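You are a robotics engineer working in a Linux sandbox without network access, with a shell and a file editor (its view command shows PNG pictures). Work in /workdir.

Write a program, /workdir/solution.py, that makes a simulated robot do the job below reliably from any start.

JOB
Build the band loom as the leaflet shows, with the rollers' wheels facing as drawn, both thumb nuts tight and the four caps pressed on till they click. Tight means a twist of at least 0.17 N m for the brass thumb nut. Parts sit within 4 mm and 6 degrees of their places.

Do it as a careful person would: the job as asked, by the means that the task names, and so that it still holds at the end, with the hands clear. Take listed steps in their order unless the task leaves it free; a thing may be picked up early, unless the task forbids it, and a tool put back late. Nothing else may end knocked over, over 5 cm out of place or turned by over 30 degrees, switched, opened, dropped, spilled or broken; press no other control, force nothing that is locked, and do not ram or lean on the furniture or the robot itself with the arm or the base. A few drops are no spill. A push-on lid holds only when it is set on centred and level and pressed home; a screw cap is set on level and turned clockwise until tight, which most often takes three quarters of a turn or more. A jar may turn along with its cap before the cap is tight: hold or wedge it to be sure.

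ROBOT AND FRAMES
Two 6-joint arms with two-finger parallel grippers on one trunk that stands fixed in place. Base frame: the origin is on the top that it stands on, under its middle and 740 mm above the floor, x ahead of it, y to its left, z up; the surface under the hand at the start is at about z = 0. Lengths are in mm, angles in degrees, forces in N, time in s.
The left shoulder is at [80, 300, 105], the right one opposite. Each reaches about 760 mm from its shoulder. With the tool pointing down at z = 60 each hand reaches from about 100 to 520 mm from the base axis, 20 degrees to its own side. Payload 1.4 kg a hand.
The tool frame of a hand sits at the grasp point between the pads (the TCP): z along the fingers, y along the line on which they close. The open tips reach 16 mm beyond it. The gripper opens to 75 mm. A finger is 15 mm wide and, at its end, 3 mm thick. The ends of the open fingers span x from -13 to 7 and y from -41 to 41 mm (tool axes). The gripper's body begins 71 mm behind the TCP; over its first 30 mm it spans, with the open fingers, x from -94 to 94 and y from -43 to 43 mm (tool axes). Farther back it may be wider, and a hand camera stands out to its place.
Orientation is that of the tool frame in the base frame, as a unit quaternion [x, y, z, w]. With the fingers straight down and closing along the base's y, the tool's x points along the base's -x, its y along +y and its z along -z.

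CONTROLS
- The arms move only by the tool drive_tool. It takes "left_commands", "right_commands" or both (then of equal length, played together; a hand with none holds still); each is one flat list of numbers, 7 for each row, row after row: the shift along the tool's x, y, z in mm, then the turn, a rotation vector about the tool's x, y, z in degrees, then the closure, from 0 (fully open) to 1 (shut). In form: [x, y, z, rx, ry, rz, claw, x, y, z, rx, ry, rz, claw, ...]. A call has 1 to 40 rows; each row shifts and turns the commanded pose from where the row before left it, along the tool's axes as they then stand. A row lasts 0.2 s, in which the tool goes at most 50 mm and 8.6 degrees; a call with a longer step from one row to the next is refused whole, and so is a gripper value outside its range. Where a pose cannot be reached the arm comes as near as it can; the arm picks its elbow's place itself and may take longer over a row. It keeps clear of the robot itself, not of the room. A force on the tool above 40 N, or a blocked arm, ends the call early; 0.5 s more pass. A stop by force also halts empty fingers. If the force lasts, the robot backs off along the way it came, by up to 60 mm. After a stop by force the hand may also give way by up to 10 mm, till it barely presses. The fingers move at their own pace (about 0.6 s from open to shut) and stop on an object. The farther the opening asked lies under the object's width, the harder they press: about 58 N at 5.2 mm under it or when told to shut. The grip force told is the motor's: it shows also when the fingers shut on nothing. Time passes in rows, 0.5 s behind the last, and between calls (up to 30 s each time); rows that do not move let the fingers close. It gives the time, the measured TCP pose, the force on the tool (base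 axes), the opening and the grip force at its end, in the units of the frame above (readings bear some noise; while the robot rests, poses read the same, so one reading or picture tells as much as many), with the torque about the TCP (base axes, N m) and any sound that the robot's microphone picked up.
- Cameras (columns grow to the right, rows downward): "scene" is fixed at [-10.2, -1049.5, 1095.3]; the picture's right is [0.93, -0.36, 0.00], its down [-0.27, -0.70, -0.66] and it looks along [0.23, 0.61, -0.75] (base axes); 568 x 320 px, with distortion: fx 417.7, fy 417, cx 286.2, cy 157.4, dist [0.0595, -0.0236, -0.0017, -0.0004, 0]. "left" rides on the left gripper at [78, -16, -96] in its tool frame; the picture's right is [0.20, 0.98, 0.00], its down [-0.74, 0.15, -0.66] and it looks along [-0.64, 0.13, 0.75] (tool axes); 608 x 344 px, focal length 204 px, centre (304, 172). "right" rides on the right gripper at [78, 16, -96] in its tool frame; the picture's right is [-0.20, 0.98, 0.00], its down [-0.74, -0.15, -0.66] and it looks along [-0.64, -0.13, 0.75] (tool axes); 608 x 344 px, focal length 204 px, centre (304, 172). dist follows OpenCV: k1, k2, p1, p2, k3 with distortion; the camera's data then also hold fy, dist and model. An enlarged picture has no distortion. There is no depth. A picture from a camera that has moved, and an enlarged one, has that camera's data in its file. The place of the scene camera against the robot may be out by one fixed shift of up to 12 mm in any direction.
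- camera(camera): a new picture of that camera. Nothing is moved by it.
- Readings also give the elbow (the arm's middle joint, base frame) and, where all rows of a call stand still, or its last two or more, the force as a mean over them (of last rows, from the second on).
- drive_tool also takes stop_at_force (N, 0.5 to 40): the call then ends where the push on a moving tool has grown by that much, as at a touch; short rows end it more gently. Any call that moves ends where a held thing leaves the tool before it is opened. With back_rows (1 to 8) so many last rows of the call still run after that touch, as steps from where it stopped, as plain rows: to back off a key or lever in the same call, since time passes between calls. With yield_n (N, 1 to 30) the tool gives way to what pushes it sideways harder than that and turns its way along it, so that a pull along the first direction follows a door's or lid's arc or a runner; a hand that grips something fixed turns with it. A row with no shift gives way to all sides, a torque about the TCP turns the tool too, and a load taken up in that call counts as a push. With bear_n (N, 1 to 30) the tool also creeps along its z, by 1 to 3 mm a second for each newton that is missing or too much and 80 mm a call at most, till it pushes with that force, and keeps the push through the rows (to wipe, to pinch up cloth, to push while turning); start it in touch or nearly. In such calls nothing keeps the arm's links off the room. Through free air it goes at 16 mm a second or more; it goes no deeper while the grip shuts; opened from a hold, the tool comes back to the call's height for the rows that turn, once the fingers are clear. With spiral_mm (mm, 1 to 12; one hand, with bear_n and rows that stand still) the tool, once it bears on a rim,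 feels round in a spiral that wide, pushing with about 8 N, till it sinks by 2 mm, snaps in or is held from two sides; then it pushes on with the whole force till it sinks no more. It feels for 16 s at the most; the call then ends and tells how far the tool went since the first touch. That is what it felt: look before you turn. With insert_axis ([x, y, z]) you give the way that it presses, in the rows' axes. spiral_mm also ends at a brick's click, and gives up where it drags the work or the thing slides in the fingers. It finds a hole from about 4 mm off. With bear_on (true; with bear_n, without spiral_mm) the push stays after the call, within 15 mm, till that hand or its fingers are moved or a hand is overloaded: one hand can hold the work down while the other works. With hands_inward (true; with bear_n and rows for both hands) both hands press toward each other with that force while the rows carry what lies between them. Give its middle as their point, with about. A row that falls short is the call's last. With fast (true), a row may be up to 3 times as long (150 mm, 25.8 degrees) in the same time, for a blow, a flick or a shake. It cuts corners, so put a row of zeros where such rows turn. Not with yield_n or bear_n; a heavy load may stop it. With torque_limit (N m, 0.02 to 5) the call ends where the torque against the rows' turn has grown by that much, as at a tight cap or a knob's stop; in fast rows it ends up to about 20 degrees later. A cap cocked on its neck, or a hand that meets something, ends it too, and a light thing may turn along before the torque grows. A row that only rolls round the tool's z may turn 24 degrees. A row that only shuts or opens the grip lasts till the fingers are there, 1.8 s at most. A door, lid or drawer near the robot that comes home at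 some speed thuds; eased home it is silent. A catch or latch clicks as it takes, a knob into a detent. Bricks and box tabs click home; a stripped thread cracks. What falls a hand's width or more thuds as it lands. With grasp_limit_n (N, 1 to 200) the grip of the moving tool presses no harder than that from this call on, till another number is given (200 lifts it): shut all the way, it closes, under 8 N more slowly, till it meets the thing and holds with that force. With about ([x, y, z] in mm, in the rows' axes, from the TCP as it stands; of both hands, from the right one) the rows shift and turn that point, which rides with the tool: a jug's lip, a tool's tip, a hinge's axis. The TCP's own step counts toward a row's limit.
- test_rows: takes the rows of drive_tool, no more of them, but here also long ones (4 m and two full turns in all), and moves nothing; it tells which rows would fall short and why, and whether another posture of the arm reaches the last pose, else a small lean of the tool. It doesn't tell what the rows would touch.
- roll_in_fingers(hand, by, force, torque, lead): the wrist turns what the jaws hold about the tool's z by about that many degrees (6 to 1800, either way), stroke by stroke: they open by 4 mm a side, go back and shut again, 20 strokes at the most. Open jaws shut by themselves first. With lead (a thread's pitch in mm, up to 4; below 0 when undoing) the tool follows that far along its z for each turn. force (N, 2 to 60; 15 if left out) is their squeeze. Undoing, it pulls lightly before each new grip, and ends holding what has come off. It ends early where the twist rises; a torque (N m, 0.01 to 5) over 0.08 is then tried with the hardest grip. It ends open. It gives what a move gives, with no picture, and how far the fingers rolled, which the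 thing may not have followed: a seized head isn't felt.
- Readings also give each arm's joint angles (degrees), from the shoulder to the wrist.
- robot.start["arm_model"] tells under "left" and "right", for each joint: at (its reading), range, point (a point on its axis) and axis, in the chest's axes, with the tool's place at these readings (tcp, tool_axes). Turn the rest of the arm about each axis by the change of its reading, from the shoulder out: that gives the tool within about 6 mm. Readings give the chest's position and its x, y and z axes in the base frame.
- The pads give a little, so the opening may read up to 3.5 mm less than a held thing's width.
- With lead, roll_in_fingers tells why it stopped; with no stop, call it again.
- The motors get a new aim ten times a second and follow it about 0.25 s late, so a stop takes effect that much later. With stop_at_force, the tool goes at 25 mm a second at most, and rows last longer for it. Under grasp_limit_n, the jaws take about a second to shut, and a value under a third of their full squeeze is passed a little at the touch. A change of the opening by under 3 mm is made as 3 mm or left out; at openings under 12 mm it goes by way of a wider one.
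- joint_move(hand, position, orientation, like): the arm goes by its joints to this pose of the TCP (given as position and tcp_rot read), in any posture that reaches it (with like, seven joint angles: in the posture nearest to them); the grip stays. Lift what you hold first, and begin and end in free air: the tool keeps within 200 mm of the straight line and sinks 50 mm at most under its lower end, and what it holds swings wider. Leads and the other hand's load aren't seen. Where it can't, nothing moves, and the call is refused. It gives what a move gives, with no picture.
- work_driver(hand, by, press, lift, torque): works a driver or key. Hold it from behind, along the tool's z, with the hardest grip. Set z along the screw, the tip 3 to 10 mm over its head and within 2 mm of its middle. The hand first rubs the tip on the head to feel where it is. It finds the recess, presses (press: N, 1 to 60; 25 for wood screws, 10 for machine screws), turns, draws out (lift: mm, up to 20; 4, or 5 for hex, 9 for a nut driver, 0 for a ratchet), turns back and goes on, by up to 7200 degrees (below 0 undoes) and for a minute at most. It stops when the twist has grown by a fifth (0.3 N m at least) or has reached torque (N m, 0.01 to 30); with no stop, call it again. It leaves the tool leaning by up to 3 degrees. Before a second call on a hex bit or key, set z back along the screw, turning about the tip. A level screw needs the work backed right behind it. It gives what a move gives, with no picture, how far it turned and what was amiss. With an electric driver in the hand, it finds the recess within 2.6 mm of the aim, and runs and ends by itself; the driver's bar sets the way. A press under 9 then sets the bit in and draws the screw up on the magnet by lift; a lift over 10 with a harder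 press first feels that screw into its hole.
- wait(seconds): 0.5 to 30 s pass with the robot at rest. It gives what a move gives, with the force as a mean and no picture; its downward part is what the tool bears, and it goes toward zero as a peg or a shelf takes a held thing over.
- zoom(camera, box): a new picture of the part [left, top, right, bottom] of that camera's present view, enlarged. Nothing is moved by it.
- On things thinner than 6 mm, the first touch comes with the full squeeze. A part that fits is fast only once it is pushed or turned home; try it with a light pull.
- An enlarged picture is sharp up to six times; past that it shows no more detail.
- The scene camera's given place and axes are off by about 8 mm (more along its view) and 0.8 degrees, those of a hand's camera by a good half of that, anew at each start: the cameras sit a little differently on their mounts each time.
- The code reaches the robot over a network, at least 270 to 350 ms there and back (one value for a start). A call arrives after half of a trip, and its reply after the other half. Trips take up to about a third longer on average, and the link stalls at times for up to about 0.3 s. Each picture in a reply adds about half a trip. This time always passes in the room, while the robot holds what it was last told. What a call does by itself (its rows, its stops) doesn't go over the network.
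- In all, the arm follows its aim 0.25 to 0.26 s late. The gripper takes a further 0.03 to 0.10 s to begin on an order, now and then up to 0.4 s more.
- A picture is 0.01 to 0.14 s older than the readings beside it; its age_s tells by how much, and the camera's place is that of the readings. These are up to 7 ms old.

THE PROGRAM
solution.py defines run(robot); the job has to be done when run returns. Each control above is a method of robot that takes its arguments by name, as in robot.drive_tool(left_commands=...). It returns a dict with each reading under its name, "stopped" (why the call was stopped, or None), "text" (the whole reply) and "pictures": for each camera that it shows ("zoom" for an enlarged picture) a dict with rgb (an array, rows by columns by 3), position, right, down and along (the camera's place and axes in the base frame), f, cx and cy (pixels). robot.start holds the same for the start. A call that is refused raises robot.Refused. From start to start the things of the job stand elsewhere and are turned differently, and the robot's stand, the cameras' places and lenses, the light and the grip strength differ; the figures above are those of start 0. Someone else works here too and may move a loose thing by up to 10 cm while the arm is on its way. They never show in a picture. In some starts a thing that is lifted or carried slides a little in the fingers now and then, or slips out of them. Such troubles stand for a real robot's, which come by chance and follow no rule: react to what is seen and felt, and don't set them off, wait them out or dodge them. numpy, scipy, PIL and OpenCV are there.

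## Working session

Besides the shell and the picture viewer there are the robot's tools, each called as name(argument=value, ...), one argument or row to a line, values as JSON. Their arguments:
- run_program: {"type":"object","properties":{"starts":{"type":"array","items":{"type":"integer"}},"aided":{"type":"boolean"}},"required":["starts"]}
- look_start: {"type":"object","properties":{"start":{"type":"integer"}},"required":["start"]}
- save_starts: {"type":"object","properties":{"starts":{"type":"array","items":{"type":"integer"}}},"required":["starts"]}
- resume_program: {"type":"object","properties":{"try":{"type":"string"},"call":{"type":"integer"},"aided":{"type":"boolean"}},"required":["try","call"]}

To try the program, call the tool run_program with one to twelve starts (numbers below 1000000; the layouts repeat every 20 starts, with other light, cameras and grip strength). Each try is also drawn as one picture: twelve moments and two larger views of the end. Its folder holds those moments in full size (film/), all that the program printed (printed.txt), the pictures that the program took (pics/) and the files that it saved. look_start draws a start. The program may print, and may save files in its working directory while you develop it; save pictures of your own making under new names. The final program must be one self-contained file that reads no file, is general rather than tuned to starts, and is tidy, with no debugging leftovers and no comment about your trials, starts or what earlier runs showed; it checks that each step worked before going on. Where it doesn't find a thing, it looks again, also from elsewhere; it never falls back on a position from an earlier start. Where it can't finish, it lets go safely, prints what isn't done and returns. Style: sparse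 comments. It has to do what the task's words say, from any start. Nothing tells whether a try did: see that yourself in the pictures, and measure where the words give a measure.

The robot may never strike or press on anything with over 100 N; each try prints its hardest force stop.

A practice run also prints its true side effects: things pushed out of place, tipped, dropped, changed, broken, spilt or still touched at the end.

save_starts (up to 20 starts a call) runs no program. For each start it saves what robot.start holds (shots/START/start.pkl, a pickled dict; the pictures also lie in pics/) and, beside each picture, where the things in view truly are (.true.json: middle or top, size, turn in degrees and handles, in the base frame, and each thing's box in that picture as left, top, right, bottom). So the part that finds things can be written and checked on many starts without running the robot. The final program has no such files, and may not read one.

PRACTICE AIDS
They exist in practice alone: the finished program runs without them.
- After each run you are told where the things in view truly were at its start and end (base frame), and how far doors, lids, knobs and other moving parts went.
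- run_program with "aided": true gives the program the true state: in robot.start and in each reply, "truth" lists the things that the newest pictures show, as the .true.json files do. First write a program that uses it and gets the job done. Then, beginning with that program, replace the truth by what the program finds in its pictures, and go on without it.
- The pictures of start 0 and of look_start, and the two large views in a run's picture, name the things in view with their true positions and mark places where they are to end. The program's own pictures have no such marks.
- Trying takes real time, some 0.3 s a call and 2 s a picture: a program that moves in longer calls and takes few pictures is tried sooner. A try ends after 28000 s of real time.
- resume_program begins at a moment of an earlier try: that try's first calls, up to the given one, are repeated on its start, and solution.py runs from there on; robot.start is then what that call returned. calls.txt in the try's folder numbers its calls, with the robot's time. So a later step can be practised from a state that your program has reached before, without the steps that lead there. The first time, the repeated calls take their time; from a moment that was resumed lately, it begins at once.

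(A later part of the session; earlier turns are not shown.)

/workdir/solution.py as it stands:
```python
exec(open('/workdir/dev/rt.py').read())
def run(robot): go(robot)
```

run_program(
  starts=[44,50,67,64,70,95,96,40,41,58,59,54],
)

```text
start 44: the program ran to its end; ended at 9439 s after 17505 calls; force stops 0; side effects: none; picture: runs/038_start44/film.png
truly, at the start (base frame, mm): notched loom post middle [258.0, 220.0, 54.0], turned -92.0 degrees; notched loom post middle [323.0, 217.0, 54.0], turned -92.0 degrees; notched loom post middle [255.0, 138.0, 54.0], turned -92.0 degrees; notched loom post middle [319.0, 135.0, 54.0], turned -92.0 degrees; green cloth roller middle [326.0, -388.0, 30.0], turned -90.0 degrees; red warp roller middle [326.0, -460.0, 30.0], turned -90.0 degrees; white warp comb middle [429.0, 124.0, 47.0], turned -92.0 degrees; orange card pack middle [423.0, 208.0, 37.0], turned -92.0 degrees; brown clamp bar middle [462.0, -389.0, 14.0], turned -90.0 degrees; black post cap middle [190.0, -206.0, 10.0], turned -82.0 degrees; black post cap middle [441.0, -221.0, 10.0], turned -40.0 degrees; black post cap middle [515.0, -277.0, 10.0], turned -78.0 degrees; black post cap middle [140.0, -188.0, 10.0], turned 83.0 degrees; brass thumb nut middle [228.0, -368.0, 9.0], turned 14.0 degrees; brass thumb nut middle [364.0, -538.0, 7.0], turned -86.0 degrees; green round bead middle [332.0, 325.0, 17.0], turned -90.0 degrees
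truly, at the end (base frame, mm): notched loom post middle [376.0, -9.0, 55.0], turned -90.0 degrees; notched loom post middle [284.0, -9.0, 55.0], turned -90.0 degrees; notched loom post middle [377.0, -278.0, 55.0], turned -90.0 degrees; notched loom post middle [285.0, -279.0, 55.0], turned -90.0 degrees; green cloth roller middle [325.0, -9.0, 67.0], turned -90.0 degrees; red warp roller middle [326.0, -279.0, 67.0], turned -90.0 degrees; white warp comb middle [331.0, -217.0, 48.0], turned -90.0 degrees; orange card pack middle [143.0, 2.0, 29.0], turned 31.0 degrees; brown clamp bar middle [330.0, -78.0, 73.0], turned -90.0 degrees; black post cap middle [284.0, -9.0, 102.0], turned -89.0 degrees; black post cap middle [377.0, -278.0, 102.0], turned -91.0 degrees; black post cap middle [285.0, -279.0, 102.0], turned -91.0 degrees; black post cap middle [376.0, -9.0, 102.0], turned 91.0 degrees; brass thumb nut middle [364.0, -77.0, 85.0], turned 27.0 degrees; brass thumb nut middle [296.0, -78.0, 85.0], turned -169.0 degrees; teal kit box left front ear middle [163.0, -707.0, 2.0], turned to -0.0 degrees (shut 90.0, open 0.0)
truly, parts that move: teal kit box left front ear turns from 90 (shut) to 0 (open) degrees: -0 at the start, -0 to -0 on the way, -0 at the end
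159 Trying the nut again: the nut lies otherwise than planned
870 Trying the nut again: the fingers can't get round the nut
1515 Trying the nut again: the fingers can't get round the nut
2227 Trying the nut again: out of reach
2882 Trying the nut again: the fingers can't get round the nut
3538 Trying the nut again: the fingers can't get round the nut
4181 Trying the nut again: the fingers can't get round the nut
4903 Trying the nut again: the fingers can't get round the nut
5619 Trying the nut again: the fingers can't get round the nut
6271 Trying the nut again: the fingers can't get round the nut
6929 Trying the nut again: the fingers can't get round the nut
7580 Trying the nut again: the fingers can't get round the nut
11574 Trying the card pack again: the base is not where it was
12033 Trying the card pack again: the card pack is not seen in the fingers
12481 Trying the card pack again: the base is not where it was
12939 Trying the card pack again: the card pack is not seen in the fingers
13386 Trying the card pack again: the base is not where it was
13839 Trying the card pack again: the base is not where it was
14291 Trying the card pack again: the base is not where it was
14751 Trying the card pack again: the base is not where it was
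15200 Trying the card pack again: the base is not where it was
15660 Trying the card pack again: the base is not where it was
16114 Trying the card pack again: the base is not where it was
16567 Trying the card pack again: the base is not where it was
17015 Trying the card pack again: the base is not where it was
17477 Stopped: the base is not where it was
Not done: card pack

start 50: the program ran to its end; ended at 2504 s after 2759 calls; force stops 0; side effects: none; picture: runs/038_start50/film.png
truly, at the start (base frame, mm): notched loom post middle [264.0, 164.0, 54.0], turned -96.0 degrees; notched loom post middle [329.0, 158.0, 54.0], turned -96.0 degrees; notched loom post middle [256.0, 83.0, 54.0], turned -96.0 degrees; notched loom post middle [321.0, 76.0, 54.0], turned -96.0 degrees; green cloth roller middle [309.0, -426.0, 30.0], turned -93.0 degrees; red warp roller middle [305.0, -498.0, 30.0], turned -93.0 degrees; white warp comb middle [430.0, 59.0, 47.0], turned -96.0 degrees; orange card pack middle [428.0, 143.0, 37.0], turned -96.0 degrees; brown clamp bar middle [444.0, -434.0, 14.0], turned -93.0 degrees; black post cap middle [498.0, -166.0, 10.0], turned 158.0 degrees; black post cap middle [468.0, -223.0, 10.0], turned 141.0 degrees; black post cap middle [210.0, -223.0, 10.0], turned -39.0 degrees; black post cap middle [461.0, -116.0, 10.0], turned -98.0 degrees; brass thumb nut middle [536.0, -599.0, 7.0], turned 120.0 degrees; brass thumb nut middle [323.0, -603.0, 7.0], turned -166.0 degrees; wooden top ring middle [442.0, 330.0, 22.0], turned -90.0 degrees
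truly, at the end (base frame, mm): notched loom post middle [377.0, -50.0, 55.0], turned -90.0 degrees; notched loom post middle [285.0, -50.0, 55.0], turned -90.0 degrees; notched loom post middle [377.0, -320.0, 55.0], turned -90.0 degrees; notched loom post middle [285.0, -320.0, 55.0], turned -90.0 degrees; green cloth roller middle [326.0, -50.0, 67.0], turned -90.0 degrees; red warp roller middle [327.0, -320.0, 67.0], turned -89.0 degrees; white warp comb middle [331.0, -259.0, 48.0], turned -90.0 degrees; orange card pack middle [331.0, -192.0, 38.0], turned -90.0 degrees; brown clamp bar middle [331.0, -119.0, 73.0], turned -90.0 degrees; black post cap middle [285.0, -50.0, 102.0], turned -90.0 degrees; black post cap middle [285.0, -320.0, 102.0], turned 90.0 degrees; black post cap middle [377.0, -320.0, 102.0], turned -90.0 degrees; black post cap middle [377.0, -50.0, 102.0], turned -90.0 degrees; brass thumb nut middle [297.0, -119.0, 85.0], turned -117.0 degrees; brass thumb nut middle [365.0, -119.0, 85.0], turned -51.0 degrees; brass dome nut middle [274.0, 385.0, 17.0], turned 90.0 degrees
truly, parts that move: teal kit box left lid wing turns from 90 (shut) to 0 (open) degrees: 0 at the start, 0 to 0 on the way, 0 at the end
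430 Trying the nut again: the nut does not go in
The loom is built.

start 67: the program ran to its end; ended at 1879 s after 1495 calls; force stops 0; side effects: none; picture: runs/038_start67/film.png
truly, at the start (base frame, mm): notched loom post middle [189.0, 196.0, 54.0], turned -90.0 degrees; notched loom post middle [254.0, 195.0, 54.0], turned -90.0 degrees; notched loom post middle [189.0, 114.0, 54.0], turned -90.0 degrees; notched loom post middle [254.0, 113.0, 54.0], turned -90.0 degrees; green cloth roller middle [276.0, -388.0, 30.0], turned -90.0 degrees; red warp roller middle [276.0, -460.0, 30.0], turned -90.0 degrees; white warp comb middle [364.0, 106.0, 47.0], turned -90.0 degrees; orange card pack middle [354.0, 190.0, 37.0], turned -90.0 degrees; brown clamp bar middle [411.0, -439.0, 14.0], turned 127.0 degrees; black post cap middle [409.0, -142.0, 10.0], turned 144.0 degrees; black post cap middle [174.0, -91.0, 10.0], turned 75.0 degrees; black post cap middle [435.0, -303.0, 10.0], turned 65.0 degrees; black post cap middle [417.0, -245.0, 10.0], turned -95.0 degrees; brass thumb nut middle [412.0, -543.0, 7.0], turned 161.0 degrees; brass thumb nut middle [150.0, -285.0, 7.0], turned -66.0 degrees; wooden top ring middle [392.0, 380.0, 22.0], turned -90.0 degrees
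truly, at the end (base frame, mm): notched loom post middle [237.0, -1.0, 55.0], turned -90.0 degrees; notched loom post middle [329.0, -1.0, 55.0], turned -90.0 degrees; notched loom post middle [235.0, -271.0, 55.0], turned -90.0 degrees; notched loom post middle [327.0, -271.0, 55.0], turned -90.0 degrees; green cloth roller middle [278.0, -1.0, 67.0], turned -90.0 degrees; red warp roller middle [277.0, -271.0, 67.0], turned -90.0 degrees; white warp comb middle [282.0, -210.0, 48.0], turned -90.0 degrees; orange card pack middle [282.0, -145.0, 38.0], turned 90.0 degrees; brown clamp bar middle [282.0, -70.0, 73.0], turned 89.0 degrees; black post cap middle [237.0, -1.0, 102.0], turned -90.0 degrees; black post cap middle [329.0, -1.0, 102.0], turned 89.0 degrees; black post cap middle [235.0, -271.0, 102.0], turned 90.0 degrees; black post cap middle [327.0, -271.0, 102.0], turned -90.0 degrees; brass thumb nut middle [248.0, -70.0, 85.0], turned -64.0 degrees; brass thumb nut middle [316.0, -70.0, 85.0], turned 91.0 degrees; candle stand base middle [307.0, 580.0, 62.0], turned -90.0 degrees
The loom is built.

start 64: the program ran to its end; ended at 2345 s after 1664 calls; force stops 0; side effects: none; picture: runs/038_start64/film.png
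truly, at the start (base frame, mm): notched loom post middle [258.0, 220.0, 54.0], turned -92.0 degrees; notched loom post middle [323.0, 217.0, 54.0], turned -92.0 degrees; notched loom post middle [255.0, 138.0, 54.0], turned -92.0 degrees; notched loom post middle [319.0, 135.0, 54.0], turned -92.0 degrees; green cloth roller middle [326.0, -388.0, 30.0], turned -90.0 degrees; red warp roller middle [326.0, -460.0, 30.0], turned -90.0 degrees; white warp comb middle [429.0, 124.0, 47.0], turned -92.0 degrees; orange card pack middle [423.0, 208.0, 37.0], turned -92.0 degrees; brown clamp bar middle [462.0, -389.0, 14.0], turned -90.0 degrees; black post cap middle [190.0, -206.0, 10.0], turned -82.0 degrees; black post cap middle [441.0, -221.0, 10.0], turned -40.0 degrees; black post cap middle [515.0, -277.0, 10.0], turned -78.0 degrees; black post cap middle [140.0, -188.0, 10.0], turned 83.0 degrees; brass thumb nut middle [228.0, -368.0, 9.0], turned 14.0 degrees; brass thumb nut middle [364.0, -538.0, 7.0], turned -86.0 degrees; green round bead middle [332.0, 325.0, 17.0], turned -90.0 degrees
truly, at the end (base frame, mm): notched loom post middle [378.0, -4.0, 55.0], turned -90.0 degrees; notched loom post middle [287.0, -4.0, 55.0], turned -90.0 degrees; notched loom post middle [378.0, -274.0, 55.0], turned -90.0 degrees; notched loom post middle [287.0, -274.0, 55.0], turned -90.0 degrees; green cloth roller middle [328.0, -4.0, 67.0], turned -90.0 degrees; red warp roller middle [328.0, -274.0, 67.0], turned -90.0 degrees; white warp comb middle [333.0, -213.0, 48.0], turned -90.0 degrees; orange card pack middle [333.0, -147.0, 38.0], turned 90.0 degrees; brown clamp bar middle [333.0, -72.0, 73.0], turned -90.0 degrees; black post cap middle [287.0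, -4.0, 102.0], turned -89.0 degrees; black post cap middle [378.0, -274.0, 102.0], turned -90.0 degrees; black post cap middle [287.0, -274.0, 102.0], turned -90.0 degrees; black post cap middle [378.0, -4.0, 102.0], turned 91.0 degrees; brass thumb nut middle [366.0, -73.0, 85.0], turned 124.0 degrees; brass thumb nut middle [298.0, -73.0, 85.0], turned 134.0 degrees; brass dome nut middle [274.0, 435.0, 17.0], turned 90.0 degrees
137 Trying the nut again: the nut lies otherwise than planned
1403 Trying the comb again: the comb does not go in
1438 Trying the comb again: the comb is not seen in the fingers
1504 Trying the comb again: the comb is lost
The loom is built.

start 70: the program ran to its end; ended at 1667 s after 1063 calls; force stops 0; side effects: none; picture: runs/038_start70/film.png
truly, at the start (base frame, mm): notched loom post middle [264.0, 164.0, 54.0], turned -96.0 degrees; notched loom post middle [329.0, 158.0, 54.0], turned -96.0 degrees; notched loom post middle [256.0, 83.0, 54.0], turned -96.0 degrees; notched loom post middle [321.0, 76.0, 54.0], turned -96.0 degrees; green cloth roller middle [309.0, -426.0, 30.0], turned -93.0 degrees; red warp roller middle [305.0, -498.0, 30.0], turned -93.0 degrees; white warp comb middle [430.0, 59.0, 47.0], turned -96.0 degrees; orange card pack middle [428.0, 143.0, 37.0], turned -96.0 degrees; brown clamp bar middle [444.0, -434.0, 14.0], turned -93.0 degrees; black post cap middle [498.0, -166.0, 10.0], turned 158.0 degrees; black post cap middle [468.0, -223.0, 10.0], turned 141.0 degrees; black post cap middle [210.0, -223.0, 10.0], turned -39.0 degrees; black post cap middle [461.0, -116.0, 10.0], turned -98.0 degrees; brass thumb nut middle [536.0, -599.0, 7.0], turned 120.0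 degrees; brass thumb nut middle [323.0, -603.0, 7.0], turned -166.0 degrees; wooden top ring middle [442.0, 330.0, 22.0], turned -90.0 degrees
truly, at the end (base frame, mm): notched loom post middle [380.0, -50.0, 55.0], turned -90.0 degrees; notched loom post middle [289.0, -49.0, 55.0], turned -90.0 degrees; notched loom post middle [379.0, -319.0, 55.0], turned -90.0 degrees; notched loom post middle [287.0, -319.0, 55.0], turned -90.0 degrees; green cloth roller middle [330.0, -49.0, 67.0], turned -90.0 degrees; red warp roller middle [328.0, -319.0, 67.0], turned -90.0 degrees; white warp comb middle [333.0, -258.0, 48.0], turned -90.0 degrees; orange card pack middle [334.0, -192.0, 38.0], turned -90.0 degrees; brown clamp bar middle [334.0, -118.0, 73.0], turned -91.0 degrees; black post cap middle [289.0, -49.0, 102.0], turned -91.0 degrees; black post cap middle [379.0, -319.0, 102.0], turned 89.0 degrees; black post cap middle [287.0, -319.0, 102.0], turned -91.0 degrees; black post cap middle [380.0, -50.0, 102.0], turned -90.0 degrees; brass thumb nut middle [368.0, -118.0, 85.0], turned -102.0 degrees; brass thumb nut middle [300.0, -118.0, 85.0], turned -41.0 degrees; candle stand base middle [357.0, 530.0, 62.0], turned -90.0 degrees
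truly, parts that move: teal kit box left lid wing turns from 90 (shut) to 0 (open) degrees: 0 at the start, 0 to 0 on the way, 0 at the end
The loom is built.

start 95: the program ran to its end; ended at 1932 s after 1584 calls; force stops 0; side effects: none; picture: runs/038_start95/film.png
truly, at the start (base frame, mm): notched loom post middle [171.0, 205.0, 54.0], turned -90.0 degrees; notched loom post middle [236.0, 205.0, 54.0], turned -90.0 degrees; notched loom post middle [171.0, 123.0, 54.0], turned -90.0 degrees; notched loom post middle [236.0, 123.0, 54.0], turned -90.0 degrees; green cloth roller middle [195.0, -421.0, 30.0], turned -83.0 degrees; red warp roller middle [204.0, -492.0, 30.0], turned -83.0 degrees; white warp comb middle [346.0, 116.0, 47.0], turned -90.0 degrees; orange card pack middle [336.0, 200.0, 37.0], turned -90.0 degrees; brown clamp bar middle [408.0, -175.0, 6.0], turned 2.0 degrees; black post cap middle [133.0, -189.0, 10.0], turned -97.0 degrees; black post cap middle [394.0, -34.0, 10.0], turned -137.0 degrees; black post cap middle [342.0, -96.0, 10.0], turned 106.0 degrees; black post cap middle [87.0, -70.0, 10.0], turned -161.0 degrees; brass thumb nut middle [341.0, -391.0, 15.0], turned -138.0 degrees; brass thumb nut middle [348.0, -228.0, 7.0], turned 121.0 degrees; wooden top ring middle [342.0, 380.0, 22.0], turned -90.0 degrees
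truly, at the end (base frame, mm): notched loom post middle [185.0, -7.0, 55.0], turned -90.0 degrees; notched loom post middle [278.0, -6.0, 55.0], turned -90.0 degrees; notched loom post middle [186.0, -277.0, 55.0], turned -90.0 degrees; notched loom post middle [278.0, -276.0, 55.0], turned -90.0 degrees; green cloth roller middle [227.0, -6.0, 67.0], turned -89.0 degrees; red warp roller middle [227.0, -277.0, 67.0], turned -89.0 degrees; white warp comb middle [232.0, -216.0, 48.0], turned 90.0 degrees; orange card pack middle [232.0, -149.0, 38.0], turned -90.0 degrees; brown clamp bar middle [232.0, -76.0, 73.0], turned 90.0 degrees; black post cap middle [186.0, -277.0, 102.0], turned -90.0 degrees; black post cap middle [278.0, -6.0, 102.0], turned -90.0 degrees; black post cap middle [278.0, -276.0, 102.0], turned 90.0 degrees; black post cap middle [185.0, -7.0, 102.0], turned -90.0 degrees; brass thumb nut middle [198.0, -76.0, 85.0], turned 106.0 degrees; brass thumb nut middle [266.0, -75.0, 85.0], turned 131.0 degrees; blue parts board middle [255.0, -450.0, 16.0], turned -83.0 degrees
truly, parts that move: teal kit box left back ear turns from 90 (shut) to 0 (open) degrees: 0 at the start, 0 to 0 on the way, 0 at the end
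179 Trying the nut again: the nut is not where it was
1316 Trying the cap again: out of reach
The loom is built.

start 96: the program ran to its end; ended at 1762 s after 1208 calls; force stops 0; side effects: none; picture: runs/038_start96/film.png
truly, at the start (base frame, mm): notched loom post middle [198.0, 219.0, 54.0], turned -92.0 degrees; notched loom post middle [263.0, 216.0, 54.0], turned -92.0 degrees; notched loom post middle [195.0, 137.0, 54.0], turned -92.0 degrees; notched loom post middle [260.0, 134.0, 54.0], turned -92.0 degrees; green cloth roller middle [276.0, -388.0, 30.0], turned -90.0 degrees; red warp roller middle [276.0, -460.0, 30.0], turned -90.0 degrees; white warp comb middle [369.0, 123.0, 47.0], turned -92.0 degrees; orange card pack middle [363.0, 207.0, 37.0], turned -92.0 degrees; brown clamp bar middle [415.0, -451.0, 14.0], turned 105.0 degrees; black post cap middle [457.0, -38.0, 10.0], turned 58.0 degrees; black post cap middle [455.0, -239.0, 10.0], turned -21.0 degrees; black post cap middle [381.0, -109.0, 10.0], turned 15.0 degrees; black post cap middle [162.0, -233.0, 10.0], turned -124.0 degrees; brass thumb nut middle [192.0, -572.0, 7.0], turned -27.0 degrees; brass thumb nut middle [425.0, -569.0, 7.0], turned 9.0 degrees; wooden top ring middle [392.0, 380.0, 22.0], turned -90.0 degrees
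truly, at the end (base frame, mm): notched loom post middle [328.0, -8.0, 55.0], turned -90.0 degrees; notched loom post middle [236.0, -8.0, 55.0], turned -90.0 degrees; notched loom post middle [327.0, -278.0, 55.0], turned -90.0 degrees; notched loom post middle [235.0, -278.0, 55.0], turned -90.0 degrees; green cloth roller middle [277.0, -8.0, 67.0], turned -90.0 degrees; red warp roller middle [277.0, -278.0, 67.0], turned -90.0 degrees; white warp comb middle [282.0, -217.0, 48.0], turned -90.0 degrees; orange card pack middle [282.0, -150.0, 38.0], turned -90.0 degrees; brown clamp bar middle [282.0, -77.0, 73.0], turned 90.0 degrees; black post cap middle [328.0, -8.0, 102.0], turned 90.0 degrees; black post cap middle [235.0, -278.0, 102.0], turned 89.0 degrees; black post cap middle [236.0, -8.0, 102.0], turned 90.0 degrees; black post cap middle [327.0, -278.0, 102.0], turned 90.0 degrees; brass thumb nut middle [248.0, -77.0, 85.0], turned 106.0 degrees; brass thumb nut middle [316.0, -77.0, 85.0], turned 88.0 degrees; candle stand base middle [307.0, 580.0, 62.0], turned -90.0 degrees
truly, parts that move: teal kit box left lid wing turns from 90 (shut) to 0 (open) degrees: 0 at the start, 0 to 0 on the way, 0 at the end; teal kit box left side turns from 90 (shut) to 0 (open) degrees: 0 at the start, 0 to 0 on the way, 0 at the end
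884 Trying the cap again: the cap is not where it was
The loom is built.

start 40: the program ran to its end; ended at 1868 s after 1227 calls; force stops 0; side effects: none; picture: runs/038_start40/film.png
truly, at the start (base frame, mm): notched loom post middle [337.0, 155.0, 54.0], turned -94.0 degrees; green cloth roller middle [326.0, -438.0, 30.0], turned -90.0 degrees; red warp roller middle [326.0, -510.0, 30.0], turned -90.0 degrees; white warp comb middle [441.0, 59.0, 47.0], turned -94.0 degrees; orange card pack middle [436.0, 144.0, 37.0], turned -94.0 degrees; brown clamp bar middle [267.0, -613.0, 6.0], turned 95.0 degrees; black post cap middle [457.0, -64.0, 10.0], turned 93.0 degrees; black post cap middle [202.0, -182.0, 10.0], turned -66.0 degrees; black post cap middle [468.0, -285.0, 10.0], turned 172.0 degrees; black post cap middle [451.0, -616.0, 10.0], turned -23.0 degrees; brass thumb nut middle [484.0, -528.0, 15.0], turned 149.0 degrees; brass thumb nut middle [551.0, -555.0, 7.0], turned -97.0 degrees; wooden top ring middle [442.0, 330.0, 22.0], turned -90.0 degrees; green round bead middle [332.0, 275.0, 17.0], turned -90.0 degrees; grey parts board middle [382.0, 330.0, 9.0], turned -90.0 degrees; brass candle cup middle [332.0, 365.0, 25.0], turned -90.0 degrees
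truly, at the end (base frame, mm): notched loom post middle [379.0, -54.0, 55.0], turned -90.0 degrees; notched loom post middle [287.0, -54.0, 55.0], turned -90.0 degrees; notched loom post middle [378.0, -324.0, 55.0], turned -90.0 degrees; notched loom post middle [286.0, -324.0, 55.0], turned -90.0 degrees; green cloth roller middle [328.0, -54.0, 67.0], turned -90.0 degrees; red warp roller middle [328.0, -324.0, 67.0], turned -90.0 degrees; white warp comb middle [332.0, -263.0, 48.0], turned -90.0 degrees; orange card pack middle [333.0, -197.0, 38.0], turned -90.0 degrees; brown clamp bar middle [333.0, -123.0, 73.0], turned 90.0 degrees; black post cap middle [379.0, -54.0, 102.0], turned 90.0 degrees; black post cap middle [287.0, -54.0, 102.0], turned -90.0 degrees; black post cap middle [378.0, -324.0, 102.0], turned 90.0 degrees; black post cap middle [286.0, -324.0, 102.0], turned -90.0 degrees; brass thumb nut middle [366.0, -123.0, 85.0], turned -114.0 degrees; brass thumb nut middle [298.0, -123.0, 85.0], turned 10.0 degrees; candle stand base middle [357.0, 530.0, 62.0], turned -90.0 degrees
truly, parts that move: teal kit box left side turns from 90 (shut) to 0 (open) degrees: 0 at the start, 0 to 0 on the way, 0 at the end; teal kit box left front ear turns from 90 (shut) to 0 (open) degrees: -0 at the start, -0 to -0 on the way, -0 at the end; teal kit box left lid wing turns from 90 (shut) to 0 (open) degrees: 0 at the start, 0 to 0 on the way, 0 at the end
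375 Trying the nut again: the nut lies otherwise than planned
The loom is built.

start 41: the program ran to its end; ended at 1882 s after 1292 calls; force stops 0; side effects: none; picture: runs/038_start41/film.png
truly, at the start (base frame, mm): notched loom post middle [258.0, 213.0, 54.0], turned -98.0 degrees; notched loom post middle [323.0, 204.0, 54.0], turned -98.0 degrees; notched loom post middle [247.0, 132.0, 54.0], turned -98.0 degrees; notched loom post middle [312.0, 123.0, 54.0], turned -98.0 degrees; green cloth roller middle [326.0, -388.0, 30.0], turned -90.0 degrees; red warp roller middle [326.0, -460.0, 30.0], turned -90.0 degrees; white warp comb middle [420.0, 101.0, 47.0], turned -98.0 degrees; orange card pack middle [421.0, 186.0, 37.0], turned -98.0 degrees; brown clamp bar middle [222.0, -564.0, 6.0], turned -53.0 degrees; black post cap middle [462.0, -101.0, 10.0], turned 37.0 degrees; black post cap middle [184.0, -111.0, 10.0], turned 61.0 degrees; black post cap middle [164.0, -163.0, 10.0], turned -162.0 degrees; black post cap middle [501.0, -155.0, 10.0], turned -128.0 degrees; brass thumb nut middle [490.0, -292.0, 7.0], turned 27.0 degrees; brass thumb nut middle [454.0, -545.0, 7.0], turned -32.0 degrees; green round bead middle [332.0, 325.0, 17.0], turned -90.0 degrees
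truly, at the end (base frame, mm): notched loom post middle [377.0, -6.0, 55.0], turned -90.0 degrees; notched loom post middle [286.0, -6.0, 55.0], turned -90.0 degrees; notched loom post middle [378.0, -276.0, 55.0], turned -90.0 degrees; notched loom post middle [286.0, -276.0, 55.0], turned -90.0 degrees; green cloth roller middle [327.0, -6.0, 67.0], turned -90.0 degrees; red warp roller middle [327.0, -276.0, 67.0], turned -90.0 degrees; white warp comb middle [331.0, -215.0, 48.0], turned -90.0 degrees; orange card pack middle [331.0, -150.0, 38.0], turned -90.0 degrees; brown clamp bar middle [332.0, -75.0, 73.0], turned -91.0 degrees; black post cap middle [377.0, -6.0, 102.0], turned 90.0 degrees; black post cap middle [286.0, -6.0, 102.0], turned 90.0 degrees; black post cap middle [286.0, -276.0, 102.0], turned 90.0 degrees; black post cap middle [378.0, -276.0, 102.0], turned -90.0 degrees; brass thumb nut middle [365.0, -75.0, 85.0], turned 122.0 degrees; brass thumb nut middle [297.0, -75.0, 85.0], turned -134.0 degrees; brass dome nut middle [274.0, 435.0, 17.0], turned 90.0 degrees
truly, parts that move: teal kit box left side turns from 90 (shut) to 0 (open) degrees: 0 at the start, 0 to 0 on the way, 0 at the end
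The loom is built.

start 58: the program ran to its end; ended at 1996 s after 1685 calls; force stops 0; side effects: none; picture: runs/038_start58/film.png
truly, at the start (base frame, mm): notched loom post middle [256.0, 323.0, 54.0], turned -93.0 degrees; notched loom post middle [321.0, 320.0, 54.0], turned -93.0 degrees; notched loom post middle [252.0, 241.0, 54.0], turned -93.0 degrees; notched loom post middle [317.0, 238.0, 54.0], turned -93.0 degrees; green cloth roller middle [326.0, -288.0, 30.0], turned -90.0 degrees; red warp roller middle [326.0, -360.0, 30.0], turned -90.0 degrees; white warp comb middle [426.0, 226.0, 47.0], turned -93.0 degrees; orange card pack middle [420.0, 310.0, 37.0], turned -93.0 degrees; brown clamp bar middle [462.0, -289.0, 14.0], turned -90.0 degrees; black post cap middle [446.0, 3.0, 10.0], turned 12.0 degrees; black post cap middle [133.0, -98.0, 10.0], turned 117.0 degrees; black post cap middle [462.0, -46.0, 10.0], turned 36.0 degrees; black post cap middle [506.0, -111.0, 10.0], turned -161.0 degrees; brass thumb nut middle [202.0, -311.0, 7.0], turned -108.0 degrees; brass thumb nut middle [481.0, -191.0, 7.0], turned -145.0 degrees; blue parts board middle [382.0, -325.0, 16.0], turned -90.0 degrees
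truly, at the end (base frame, mm): notched loom post middle [378.0, 95.0, 55.0], turned -90.0 degrees; notched loom post middle [286.0, 95.0, 55.0], turned -90.0 degrees; notched loom post middle [378.0, -174.0, 55.0], turned -90.0 degrees; notched loom post middle [286.0, -175.0, 55.0], turned -90.0 degrees; green cloth roller middle [327.0, 96.0, 67.0], turned -90.0 degrees; red warp roller middle [327.0, -174.0, 67.0], turned -89.0 degrees; white warp comb middle [332.0, -113.0, 48.0], turned 90.0 degrees; orange card pack middle [332.0, -47.0, 38.0], turned -90.0 degrees; brown clamp bar middle [332.0, 26.0, 73.0], turned -90.0 degrees; black post cap middle [378.0, 95.0, 102.0], turned -89.0 degrees; black post cap middle [286.0, -175.0, 102.0], turned 90.0 degrees; black post cap middle [378.0, -174.0, 102.0], turned 90.0 degrees; brass thumb nut middle [298.0, 27.0, 85.0], turned -129.0 degrees; brass thumb nut middle [366.0, 26.0, 85.0], turned -88.0 degrees; brass dome nut middle [274.0, 535.0, 17.0], turned 90.0 degrees; teal kit box left side middle [251.0, -607.0, 2.0], turned to 0.0 degrees (shut 90.0, open 0.0)
truly, parts that move: teal kit box left side turns from 90 (shut) to 0 (open) degrees: 0 at the start, 0 to 0 on the way, 0 at the end; teal kit box left front ear turns from 90 (shut) to 0 (open) degrees: -0 at the start, -0 to -0 on the way, -0 at the end
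1576 Trying the comb again: out of reach
The loom is built.

start 59: the program ran to its end; ended at 1640 s after 1173 calls; force stops 0; side effects: none; picture: runs/038_start59/film.png
truly, at the start (base frame, mm): notched loom post middle [248.0, 164.0, 54.0], turned -96.0 degrees; notched loom post middle [313.0, 157.0, 54.0], turned -96.0 degrees; notched loom post middle [239.0, 83.0, 54.0], turned -96.0 degrees; notched loom post middle [304.0, 76.0, 54.0], turned -96.0 degrees; green cloth roller middle [244.0, -498.0, 30.0], turned -74.0 degrees; red warp roller middle [264.0, -567.0, 30.0], turned -74.0 degrees; white warp comb middle [413.0, 57.0, 47.0], turned -96.0 degrees; orange card pack middle [412.0, 141.0, 37.0], turned -96.0 degrees; brown clamp bar middle [374.0, -461.0, 14.0], turned -74.0 degrees; black post cap middle [505.0, -62.0, 10.0], turned 107.0 degrees; black post cap middle [500.0, -314.0, 10.0], turned 140.0 degrees; black post cap middle [170.0, -346.0, 10.0], turned -41.0 degrees; black post cap middle [468.0, -175.0, 10.0], turned -3.0 degrees; brass thumb nut middle [448.0, -304.0, 7.0], turned -90.0 degrees; brass thumb nut middle [497.0, -380.0, 7.0], turned -78.0 degrees; wooden top ring middle [442.0, 330.0, 22.0], turned -90.0 degrees
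truly, at the end (base frame, mm): notched loom post middle [380.0, -52.0, 55.0], turned -90.0 degrees; notched loom post middle [288.0, -51.0, 55.0], turned -91.0 degrees; notched loom post middle [378.0, -322.0, 55.0], turned -91.0 degrees; notched loom post middle [286.0, -322.0, 55.0], turned -90.0 degrees; green cloth roller middle [329.0, -51.0, 67.0], turned -91.0 degrees; red warp roller middle [327.0, -322.0, 67.0], turned -90.0 degrees; white warp comb middle [333.0, -261.0, 48.0], turned -90.0 degrees; orange card pack middle [333.0, -195.0, 38.0], turned -90.0 degrees; brown clamp bar middle [334.0, -121.0, 73.0], turned -90.0 degrees; black post cap middle [380.0, -52.0, 102.0], turned 90.0 degrees; black post cap middle [378.0, -322.0, 102.0], turned 89.0 degrees; black post cap middle [286.0, -322.0, 102.0], turned -91.0 degrees; black post cap middle [288.0, -51.0, 102.0], turned 89.0 degrees; brass thumb nut middle [368.0, -121.0, 85.0], turned -114.0 degrees; brass thumb nut middle [300.0, -121.0, 85.0], turned -56.0 degrees; blue parts board middle [307.0, -515.0, 16.0], turned -74.0 degrees
The loom is built.

start 54: the program ran to its end; ended at 1678 s after 992 calls; force stops 0; side effects: none; picture: runs/038_start54/film.png
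truly, at the start (base frame, mm): notched loom post middle [262.0, 318.0, 54.0], turned -95.0 degrees; notched loom post middle [326.0, 312.0, 54.0], turned -95.0 degrees; notched loom post middle [254.0, 236.0, 54.0], turned -95.0 degrees; notched loom post middle [319.0, 230.0, 54.0], turned -95.0 degrees; green cloth roller middle [326.0, -288.0, 30.0], turned -90.0 degrees; red warp roller middle [326.0, -360.0, 30.0], turned -90.0 degrees; white warp comb middle [427.0, 213.0, 47.0], turned -95.0 degrees; orange card pack middle [425.0, 297.0, 37.0], turned -95.0 degrees; brown clamp bar middle [493.0, -144.0, 6.0], turned -16.0 degrees; black post cap middle [484.0, 60.0, 10.0], turned -118.0 degrees; black post cap middle [429.0, 22.0, 10.0], turned 51.0 degrees; black post cap middle [436.0, -192.0, 10.0], turned -77.0 degrees; black post cap middle [189.0, -56.0, 10.0], turned 55.0 degrees; brass thumb nut middle [463.0, -37.0, 7.0], turned 62.0 degrees; brass thumb nut middle [289.0, -468.0, 7.0], turned -117.0 degrees; blue parts board middle [382.0, -325.0, 16.0], turned -90.0 degrees
truly, at the end (base frame, mm): notched loom post middle [379.0, 96.0, 55.0], turned -90.0 degrees; notched loom post middle [287.0, 96.0, 55.0], turned -90.0 degrees; notched loom post middle [378.0, -175.0, 55.0], turned -90.0 degrees; notched loom post middle [286.0, -174.0, 55.0], turned -90.0 degrees; green cloth roller middle [328.0, 96.0, 67.0], turned -90.0 degrees; red warp roller middle [327.0, -174.0, 67.0], turned -90.0 degrees; white warp comb middle [332.0, -113.0, 48.0], turned -90.0 degrees; orange card pack middle [332.0, -47.0, 38.0], turned -90.0 degrees; brown clamp bar middle [333.0, 26.0, 73.0], turned -90.0 degrees; black post cap middle [287.0, 96.0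, 102.0], turned -91.0 degrees; black post cap middle [286.0, -174.0, 102.0], turned -90.0 degrees; black post cap middle [378.0, -175.0, 102.0], turned 90.0 degrees; brass thumb nut middle [366.0, 27.0, 85.0], turned 59.0 degrees; brass thumb nut middle [298.0, 27.0, 85.0], turned 112.0 degrees; brass dome nut middle [274.0, 535.0, 17.0], turned 90.0 degrees; brass dome nut middle [274.0, 480.0, 17.0], turned 90.0 degrees
truly, parts that move: teal kit box left back ear turns from 90 (shut) to 0 (open) degrees: 0 at the start, 0 to 0 on the way, 0 at the end; teal kit box left side turns from 90 (shut) to 0 (open) degrees: 0 at the start, 0 to 0 on the way, 0 at the end; teal kit box left front ear turns from 90 (shut) to 0 (open) degrees: -0 at the start, -0 to -0 on the way, -0 at the end
The loom is built.
```

```bash
cd /workdir; ls; cat dev/alt.json; cat tools/dev.sh; wc -l src/*.py; ls runs | tail -30
```

```text
dev
pics
runs
shots
solution.py
src
start0
tools
view
{"44":"/workdir/dev/src_037","50":"/workdir/dev/src_037"}
#!/bin/bash
# dev.sh            -> whole job with logging;  dev.sh RUN/cN [True] -> go on from a checkpoint
if [ -z "$1" ]; then body="go(robot)"; else body="go_on(robot,'$1',trouble=${2:-False})"; fi
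printf "exec(open('/workdir/dev/rt.py').read())\ndef run(robot): $body\n" > /workdir/solution.py
   222 src/a_geom.py
   300 src/b_vision.py
   137 src/c_parts.py
   354 src/d_arm.py
   144 src/e_find.py
   349 src/f_shop.py
   201 src/g_plan.py
   260 src/h_hand.py
   291 src/i_job.py
  2258 total
036_start34
036_start37
036_start42
036_start55
036_start56
036_start63
037_start44
037_start45
037_start46
037_start47
037_start48
037_start49
037_start50
037_start51
037_start52
037_start53
037_start75
037_start76
038_start40
038_start41
038_start44
038_start50
038_start54
038_start58
038_start59
038_start64
038_start67
038_start70
038_start95
038_start96
```

```bash
cd /workdir; cat src/g_plan.py
```

```text
# Where the pads may take each kind of part: their middle, the line they close on, the width there and a cost.
HOLDS = {
    BAR: [((0, y, z), axis, width, abs(y) / 8) for y in (0, -16, 16, -32, 32) for z, axis, width in ((3, X, 22), (0, Z, 12))],
    NUT: [(rot(Z, a) @ (0, y, 2.6), rot(Z, a) @ X, 25, abs(y)) for a in range(0, 180, 15) for y in (0, 3.5, -3.5)],
    POST: [((0, 0, 0), Y, 12, 0), ((0, 0, -8), X, 50, 3)],
    CAP: [((0, 0, 4), Y, 22, 0), ((0, 0, 4), X, 32, 1), ((0, 0, 13), X, 32, 6)],
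    COMB: [((0, y, z), X, 8, abs(y) / 10 + (z - 5) / 15) for y in (0, -18, 18) for z in (5, 20)],
    PACK: [((0, 0, 8), Y, 12, 0), ((0, 0, 18), Y, 12, 1), ((0, 0, 8), X, 58, 6)],
    **{kind: [((0, y, 0), X, width, abs(y + 6) / 12) for y in (-6, -22, 10, 22)] for kind, width in ((GREEN, 26), (RED, 32))},
}
# For parts that lie hemmed in: how far askew the fingers may close, and how far they may stay behind the pads' middle.
MAKESHIFTS = {BAR: ((0, 11), (25, 4), (-25, 4), (45, 4), (-45, 4)), CAP: ((0, 11), (22, 4), (-22, 4)), NUT: ((0, 12),)}
FINGERTIP = block((-6, 7), (0,), (15.5,))


class Grip:
    """A hand's pose in the frame of the part that it holds. Closing askew, it first turns the part on the table."""

    def __init__(self, hand, kind, T, width, askew=None):
        self.hand, self.pose, self.width, self.merit = hand, T, width, 0.0
        self.askew, self.approach = askew is not None, T if askew is None else askew
        self.opening = min(75, width + 16 + 0.8 * gap(T, self.approach)[1])
        self.stand_off = 38 - apply(inv(T), kind.shape.corners())[:, 2].min()


def nut_grip(hand, tilt):
    return Grip(hand, NUT, backed(pose(2.6 * Z, rot(Y, tilt) @ DOWN), 12.4), 25)


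def tool_poses(kind, T, floor, skew, behind):
    """The ways in which a tool may stand on a part at T with its tips over the floor: (cost, pose, width, pose askew)."""
    for centre, axis, width, cost in HOLDS[kind]:
        axis = T[:3, :3] @ axis
        if abs(axis[2]) > 0.25 or skew and (width != 22 or abs(centre[1]) > 20):
            continue
        down = axis * axis[2] - Z
        for y, tilt in itertools.product((axis, -axis), range(-56, 57, 8)):
            z = rot(y, tilt) @ down / norm(down)
            tool = pose(apply(T, centre), np.c_[np.cross(y, z), y, z])
            back = max(behind, (apply(tool, FINGERTIP)[:, 2].min() - floor - 2) / z[2])
            askew = inv(T) @ backed(pose(tool[:3, 3], rot(Z, skew) @ tool[:3, :3]), back) if skew else None
            if back < 12.5:
                extra = abs(tilt) / 16 + (tilt / 32) ** 2 + abs(skew) / 3 + (behind - 4) / 4
                yield cost + extra, inv(T) @ backed(tool, back), width, askew


class Planner:
    """Chooses the hand, the grip and, if one grip can't do it, a place to set the part down on the way."""

    def __init__(self, shop, part, step, coming=()):
        self.shop, self.part, self.kind, self.tried = shop, part, part.kind, step.tried
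        self.goal, self.rise = shop.base @ step.goal, step.entry + 18
        self.obstacles, self.sweeps = {hand: shop.obstacles(hand, part, True, coming) for hand in shop.hands}, {}

    def sweep(self, hand, tilt, rise):
        """How far a hand, tilted so, can turn the nut at the goal in one stroke, and the yaw at which it begins."""
        if (hand, tilt, rise) not in self.sweeps:
            grip, places = nut_grip(hand, tilt), [flat(*self.goal[:3, 3], -10 * k) for k in range(36)]
            free = [self.ease(grip, T, 8) > -3 for T in places] * 2 + [False]
            runs = sorted(((free.index(False, k) - k, k) for k in range(36) if free[k]), reverse=True)
            count, k = next((run for run in runs if self.ease(grip, places[run[1]], rise) > -3), (0, 0))
            self.sweeps[hand, tilt, rise] = min(200, 10 * count - 20), -10 * k
        return self.sweeps[hand, tilt, rise]

    def turning_grip(self, hands):
        """The grip that turns the nut best: (grip, span, yaw)."""
        hand, tilt = max(itertools.product(hands, (0, 8, 16, 24, -8, -16, -24)), key=lambda v: self.sweep(*v, 8)[0] - 3 * abs(v[1]))
        return nut_grip(hand, tilt), *self.sweep(hand, tilt, 8)

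    def ease(self, grip, T, rise=24, least=-np.inf, graze=0):
        """Zero if the grip has all the room it wants at a part at T and up to rise above; less if it is tight, or -inf."""
        hand, tool, obstacles = grip.hand, T @ grip.pose, self.obstacles[grip.hand]
        at = hand.arm.angles(tool)
        margin = hand.chain.margin(at)
        if margin >= 2:
            margin = min(margin, hand.chain.margin(hand.arm.angles(shifted(tool, rise * Z))))
        ease = -max(0, 9 - margin) * 0.6
        if margin < 2 or ease <= least:
            return -np.inf
        before = hand.arm.angles(hand.leaning(backed(tool, grip.stand_off)))
        if hand.chain.margin(before) < 1:
            return -np.inf
        points = gripper_points(round(grip.opening))
        tips = points[:, 2] > 5
        room = obstacles.clearance(hand, at, points[~tips])
        shut = gripper_points(round(grip.width))
        if room < 2.5:
            return -np.inf
        rub = max(0, 0.5 - obstacles.clearance(hand, at, np.r_[points[tips], shut[shut[:, 2] > -15]]))
        if rub > graze:
            return -np.inf
        room = min(room, obstacles.clearance(hand, before, gripper_points(75)))
        ease -= max(0, 8 - room) * 0.8 + 3 * hand.folded(at) + 12 * hand.cramped(before) + 3 * (rub + graze)
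        if room < 2.5 or ease <= least:
            return -np.inf
        if hand.near_body(at):
            lifted = hand.arm.angles(hand.leaning(shifted(tool, 42 * Z)))
            if lifted is None or not hand.reaches([before, at, lifted]):
                return -np.inf
        return ease

    def blindness(self, hand, tool, points):
        """The cost of other things hiding these points from the hand's camera."""
        return 12 * max(0, self.obstacles[hand].cover(tool @ hand.mount, points) - 0.25)

    def swings_free(self, grip, T):
        """Whether a part at T meets nothing as the fingers turn it."""
        things, turned = Obstacles(self.shop.things(self.part)), T @ grip.approach @ inv(grip.pose)
        corners = self.kind.shape.corners()
        return all(things.distance(apply(blend(T, turned, t), corners) + 2 * Z, table=False) > 1 for t in (0.5, 1))

    def grips(self, T, graze=0):
        """The grips for a part at T, the best first; makeshift ones if there is no good one, grazing ones if there is none."""
        found, bottom = [], apply(T, self.kind.shape.corners())[:, 2].min()
        floor = max(bottom, self.shop.floor(T[:3, 3]))
        T = shifted(T, min(floor - bottom, 5) * Z)
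        for skew, behind in ((0, 4), *MAKESHIFTS.get(self.kind, ())):
            poses = tool_poses(self.kind, T, min(floor, bottom + 5), skew, behind)
            for (cost, G, width, askew), hand in itertools.product(poses, self.shop.hands):
                grip = Grip(hand, self.kind, G, width, askew)
                cost += 3 * sum(other.hand is hand and max(gap(other.approach, grip.approach)) < 6 for other in self.part.tried)
                grip.merit = self.ease(grip, T @ grip.approach @ inv(G), graze=graze) - cost
                if grip.merit > -np.inf and (not skew or self.swings_free(grip, T)):
                    grip.merit -= self.blindness(hand, backed(T @ grip.approach, grip.stand_off - 8), self.kind.top(T))
                    found.append(grip)
            if not skew and any(grip.merit > -10 for grip in found):
                break
        return sorted(found, key=lambda grip: -grip.merit) if found or graze else self.grips(T, 2)

    def awkwardness(self, grip, tool):
        """The cost of building in with a stretched arm, with fingers that may land on the post, or in a way that has failed."""
        q = grip.hand.arm.angles(tool)
        cost = 0.5 * max(0, 40 - (0 if q is None else q[2])) + 8 * (self.kind is CAP and grip.width > 25)
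        return cost + 3 * sum(hand is grip.hand and gap(T, tool)[1] < 12 for hand, T in self.tried)

    def placing(self, grip, T, final, least=-np.inf):
        """The easiest way to set a gripped part at T or a pose that looks the same: (ease, pose)."""
        best = (least, None)
        if final and self.kind is NUT:
            tilt = 8 * round(np.degrees(np.arcsin(grip.pose[2, 0])) / 8)
            span, yaw = self.sweep(grip.hand, tilt, self.rise) if abs(tilt) <= 32 and grip.pose[2, 2] < 0 else (0, 0)
            yaw -= yaw_of(grip.pose @ inv(nut_grip(grip.hand, tilt).pose))
            return (span / 40 - 5, flat(*T[:3, 3], yaw)) if span > 50 else best
        for twin in self.kind.twins:
            tool = T @ twin @ grip.pose
            if tool[2, 2] < -0.5 and abs(tool[2, 1]) < (0.15 if self.kind in (GREEN, RED) else 0.4):
                cost = gap(tool, self.part.pose @ grip.pose)[1] / 120 + (1 + tool[2, 2]) * 2
                cost += final and self.awkwardness(grip, tool)
                ease = self.ease(grip, T @ twin, self.rise if final else 24, best[0] + cost) - cost
                if final and ease > best[0]:
                    lift = (self.rise - 14) * Z
                    ease -= self.blindness(grip.hand, shifted(tool, lift), self.kind.foot(shifted(T, lift)))
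                best = max(best, (ease, T @ twin), key=lambda v: v[0])
        return best

    def direct(self, grips, T, final):
        """The best of these grips for carrying the part to T: (merit, grip, pose)."""
        best = (-np.inf, None, None)
        for grip in grips:
            if grip.merit > best[0]:
                ease, place = self.placing(grip, T, final, best[0] - grip.merit)
                if place is not None and grip.merit + ease > best[0]:
                    best = (grip.merit + ease, grip, place)
        return best

    def free_spots(self):
        """Clear places on the table, first those that both hands reach best."""
        spots = grid((150, 450), (-260, 200), 20)
        ring = np.c_[circle(1, 16), np.zeros(16)] * np.ptp(self.kind.shape.corners(), axis=0).max() / 2
        rated = []
        for spot in spots:
            room = self.obstacles[self.shop.left].distance(spot + np.r_[ring, ring / 2] + 8 * Z, 45, False)
            near, far = sorted(norm(spot - hand.arm.foot[:3, 3] - hand.chain.foot) for hand in self.shop.hands)
            rated += [(2 * room - far, spot)] * bool(room > 15 and near > 215)
        return [spot for _, spot in peaks(rated, 60, 3)]

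    def stations(self):
        """For each free spot, the poses in which the part may be set down there."""
        rests = self.kind.rests[:1] if tilt_of(self.part.pose) < 120 or self.kind is not CAP else self.kind.rests[1::2]
        for spot in self.free_spots():
            yield [flat(*spot, yaw) @ rest for rest in rests for yaw in range(0, 360, 30)
                   if yaw == 0 or self.kind is not NUT and (yaw < 180 or self.kind in (GREEN, RED) or rest[2, 2] < 0.5)]

    def choose(self, grips, final=True):
        """The first move toward the goal with one of these grips: (grip, where the part goes, whether that is the goal)."""
        merit, grip, place = self.direct(grips if final else [], self.goal, True)
        best = (merit + (12 if self.kind is COMB else 5), grip, place, True)
        for poses in self.stations() if best[0] < 0 else ():
            for T in poses:
                merit, grip, place = self.direct(grips, T, False)
                if merit > best[0]:
                    onward = self.grips(T)
                    if T[2, 2] > 0.5:
                        merit += self.direct(onward, self.goal, True)[0]
                    else:
                        merit += max([grip.merit for grip in onward], default=-np.inf)
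                    best = max(best, (merit, grip, place, False), key=lambda v: v[0])
            if best[0] > -6:
                break
        log("plan", self.kind.name, self.part.pose[:3, 3].round(), best[1] and (best[1].hand.name, "final" if best[3] else best[2][:2, 3].round(), round(float(best[0]), 1), round(180 - tilt_of(best[1].pose)), best[1].width))
        return best[1:]
```

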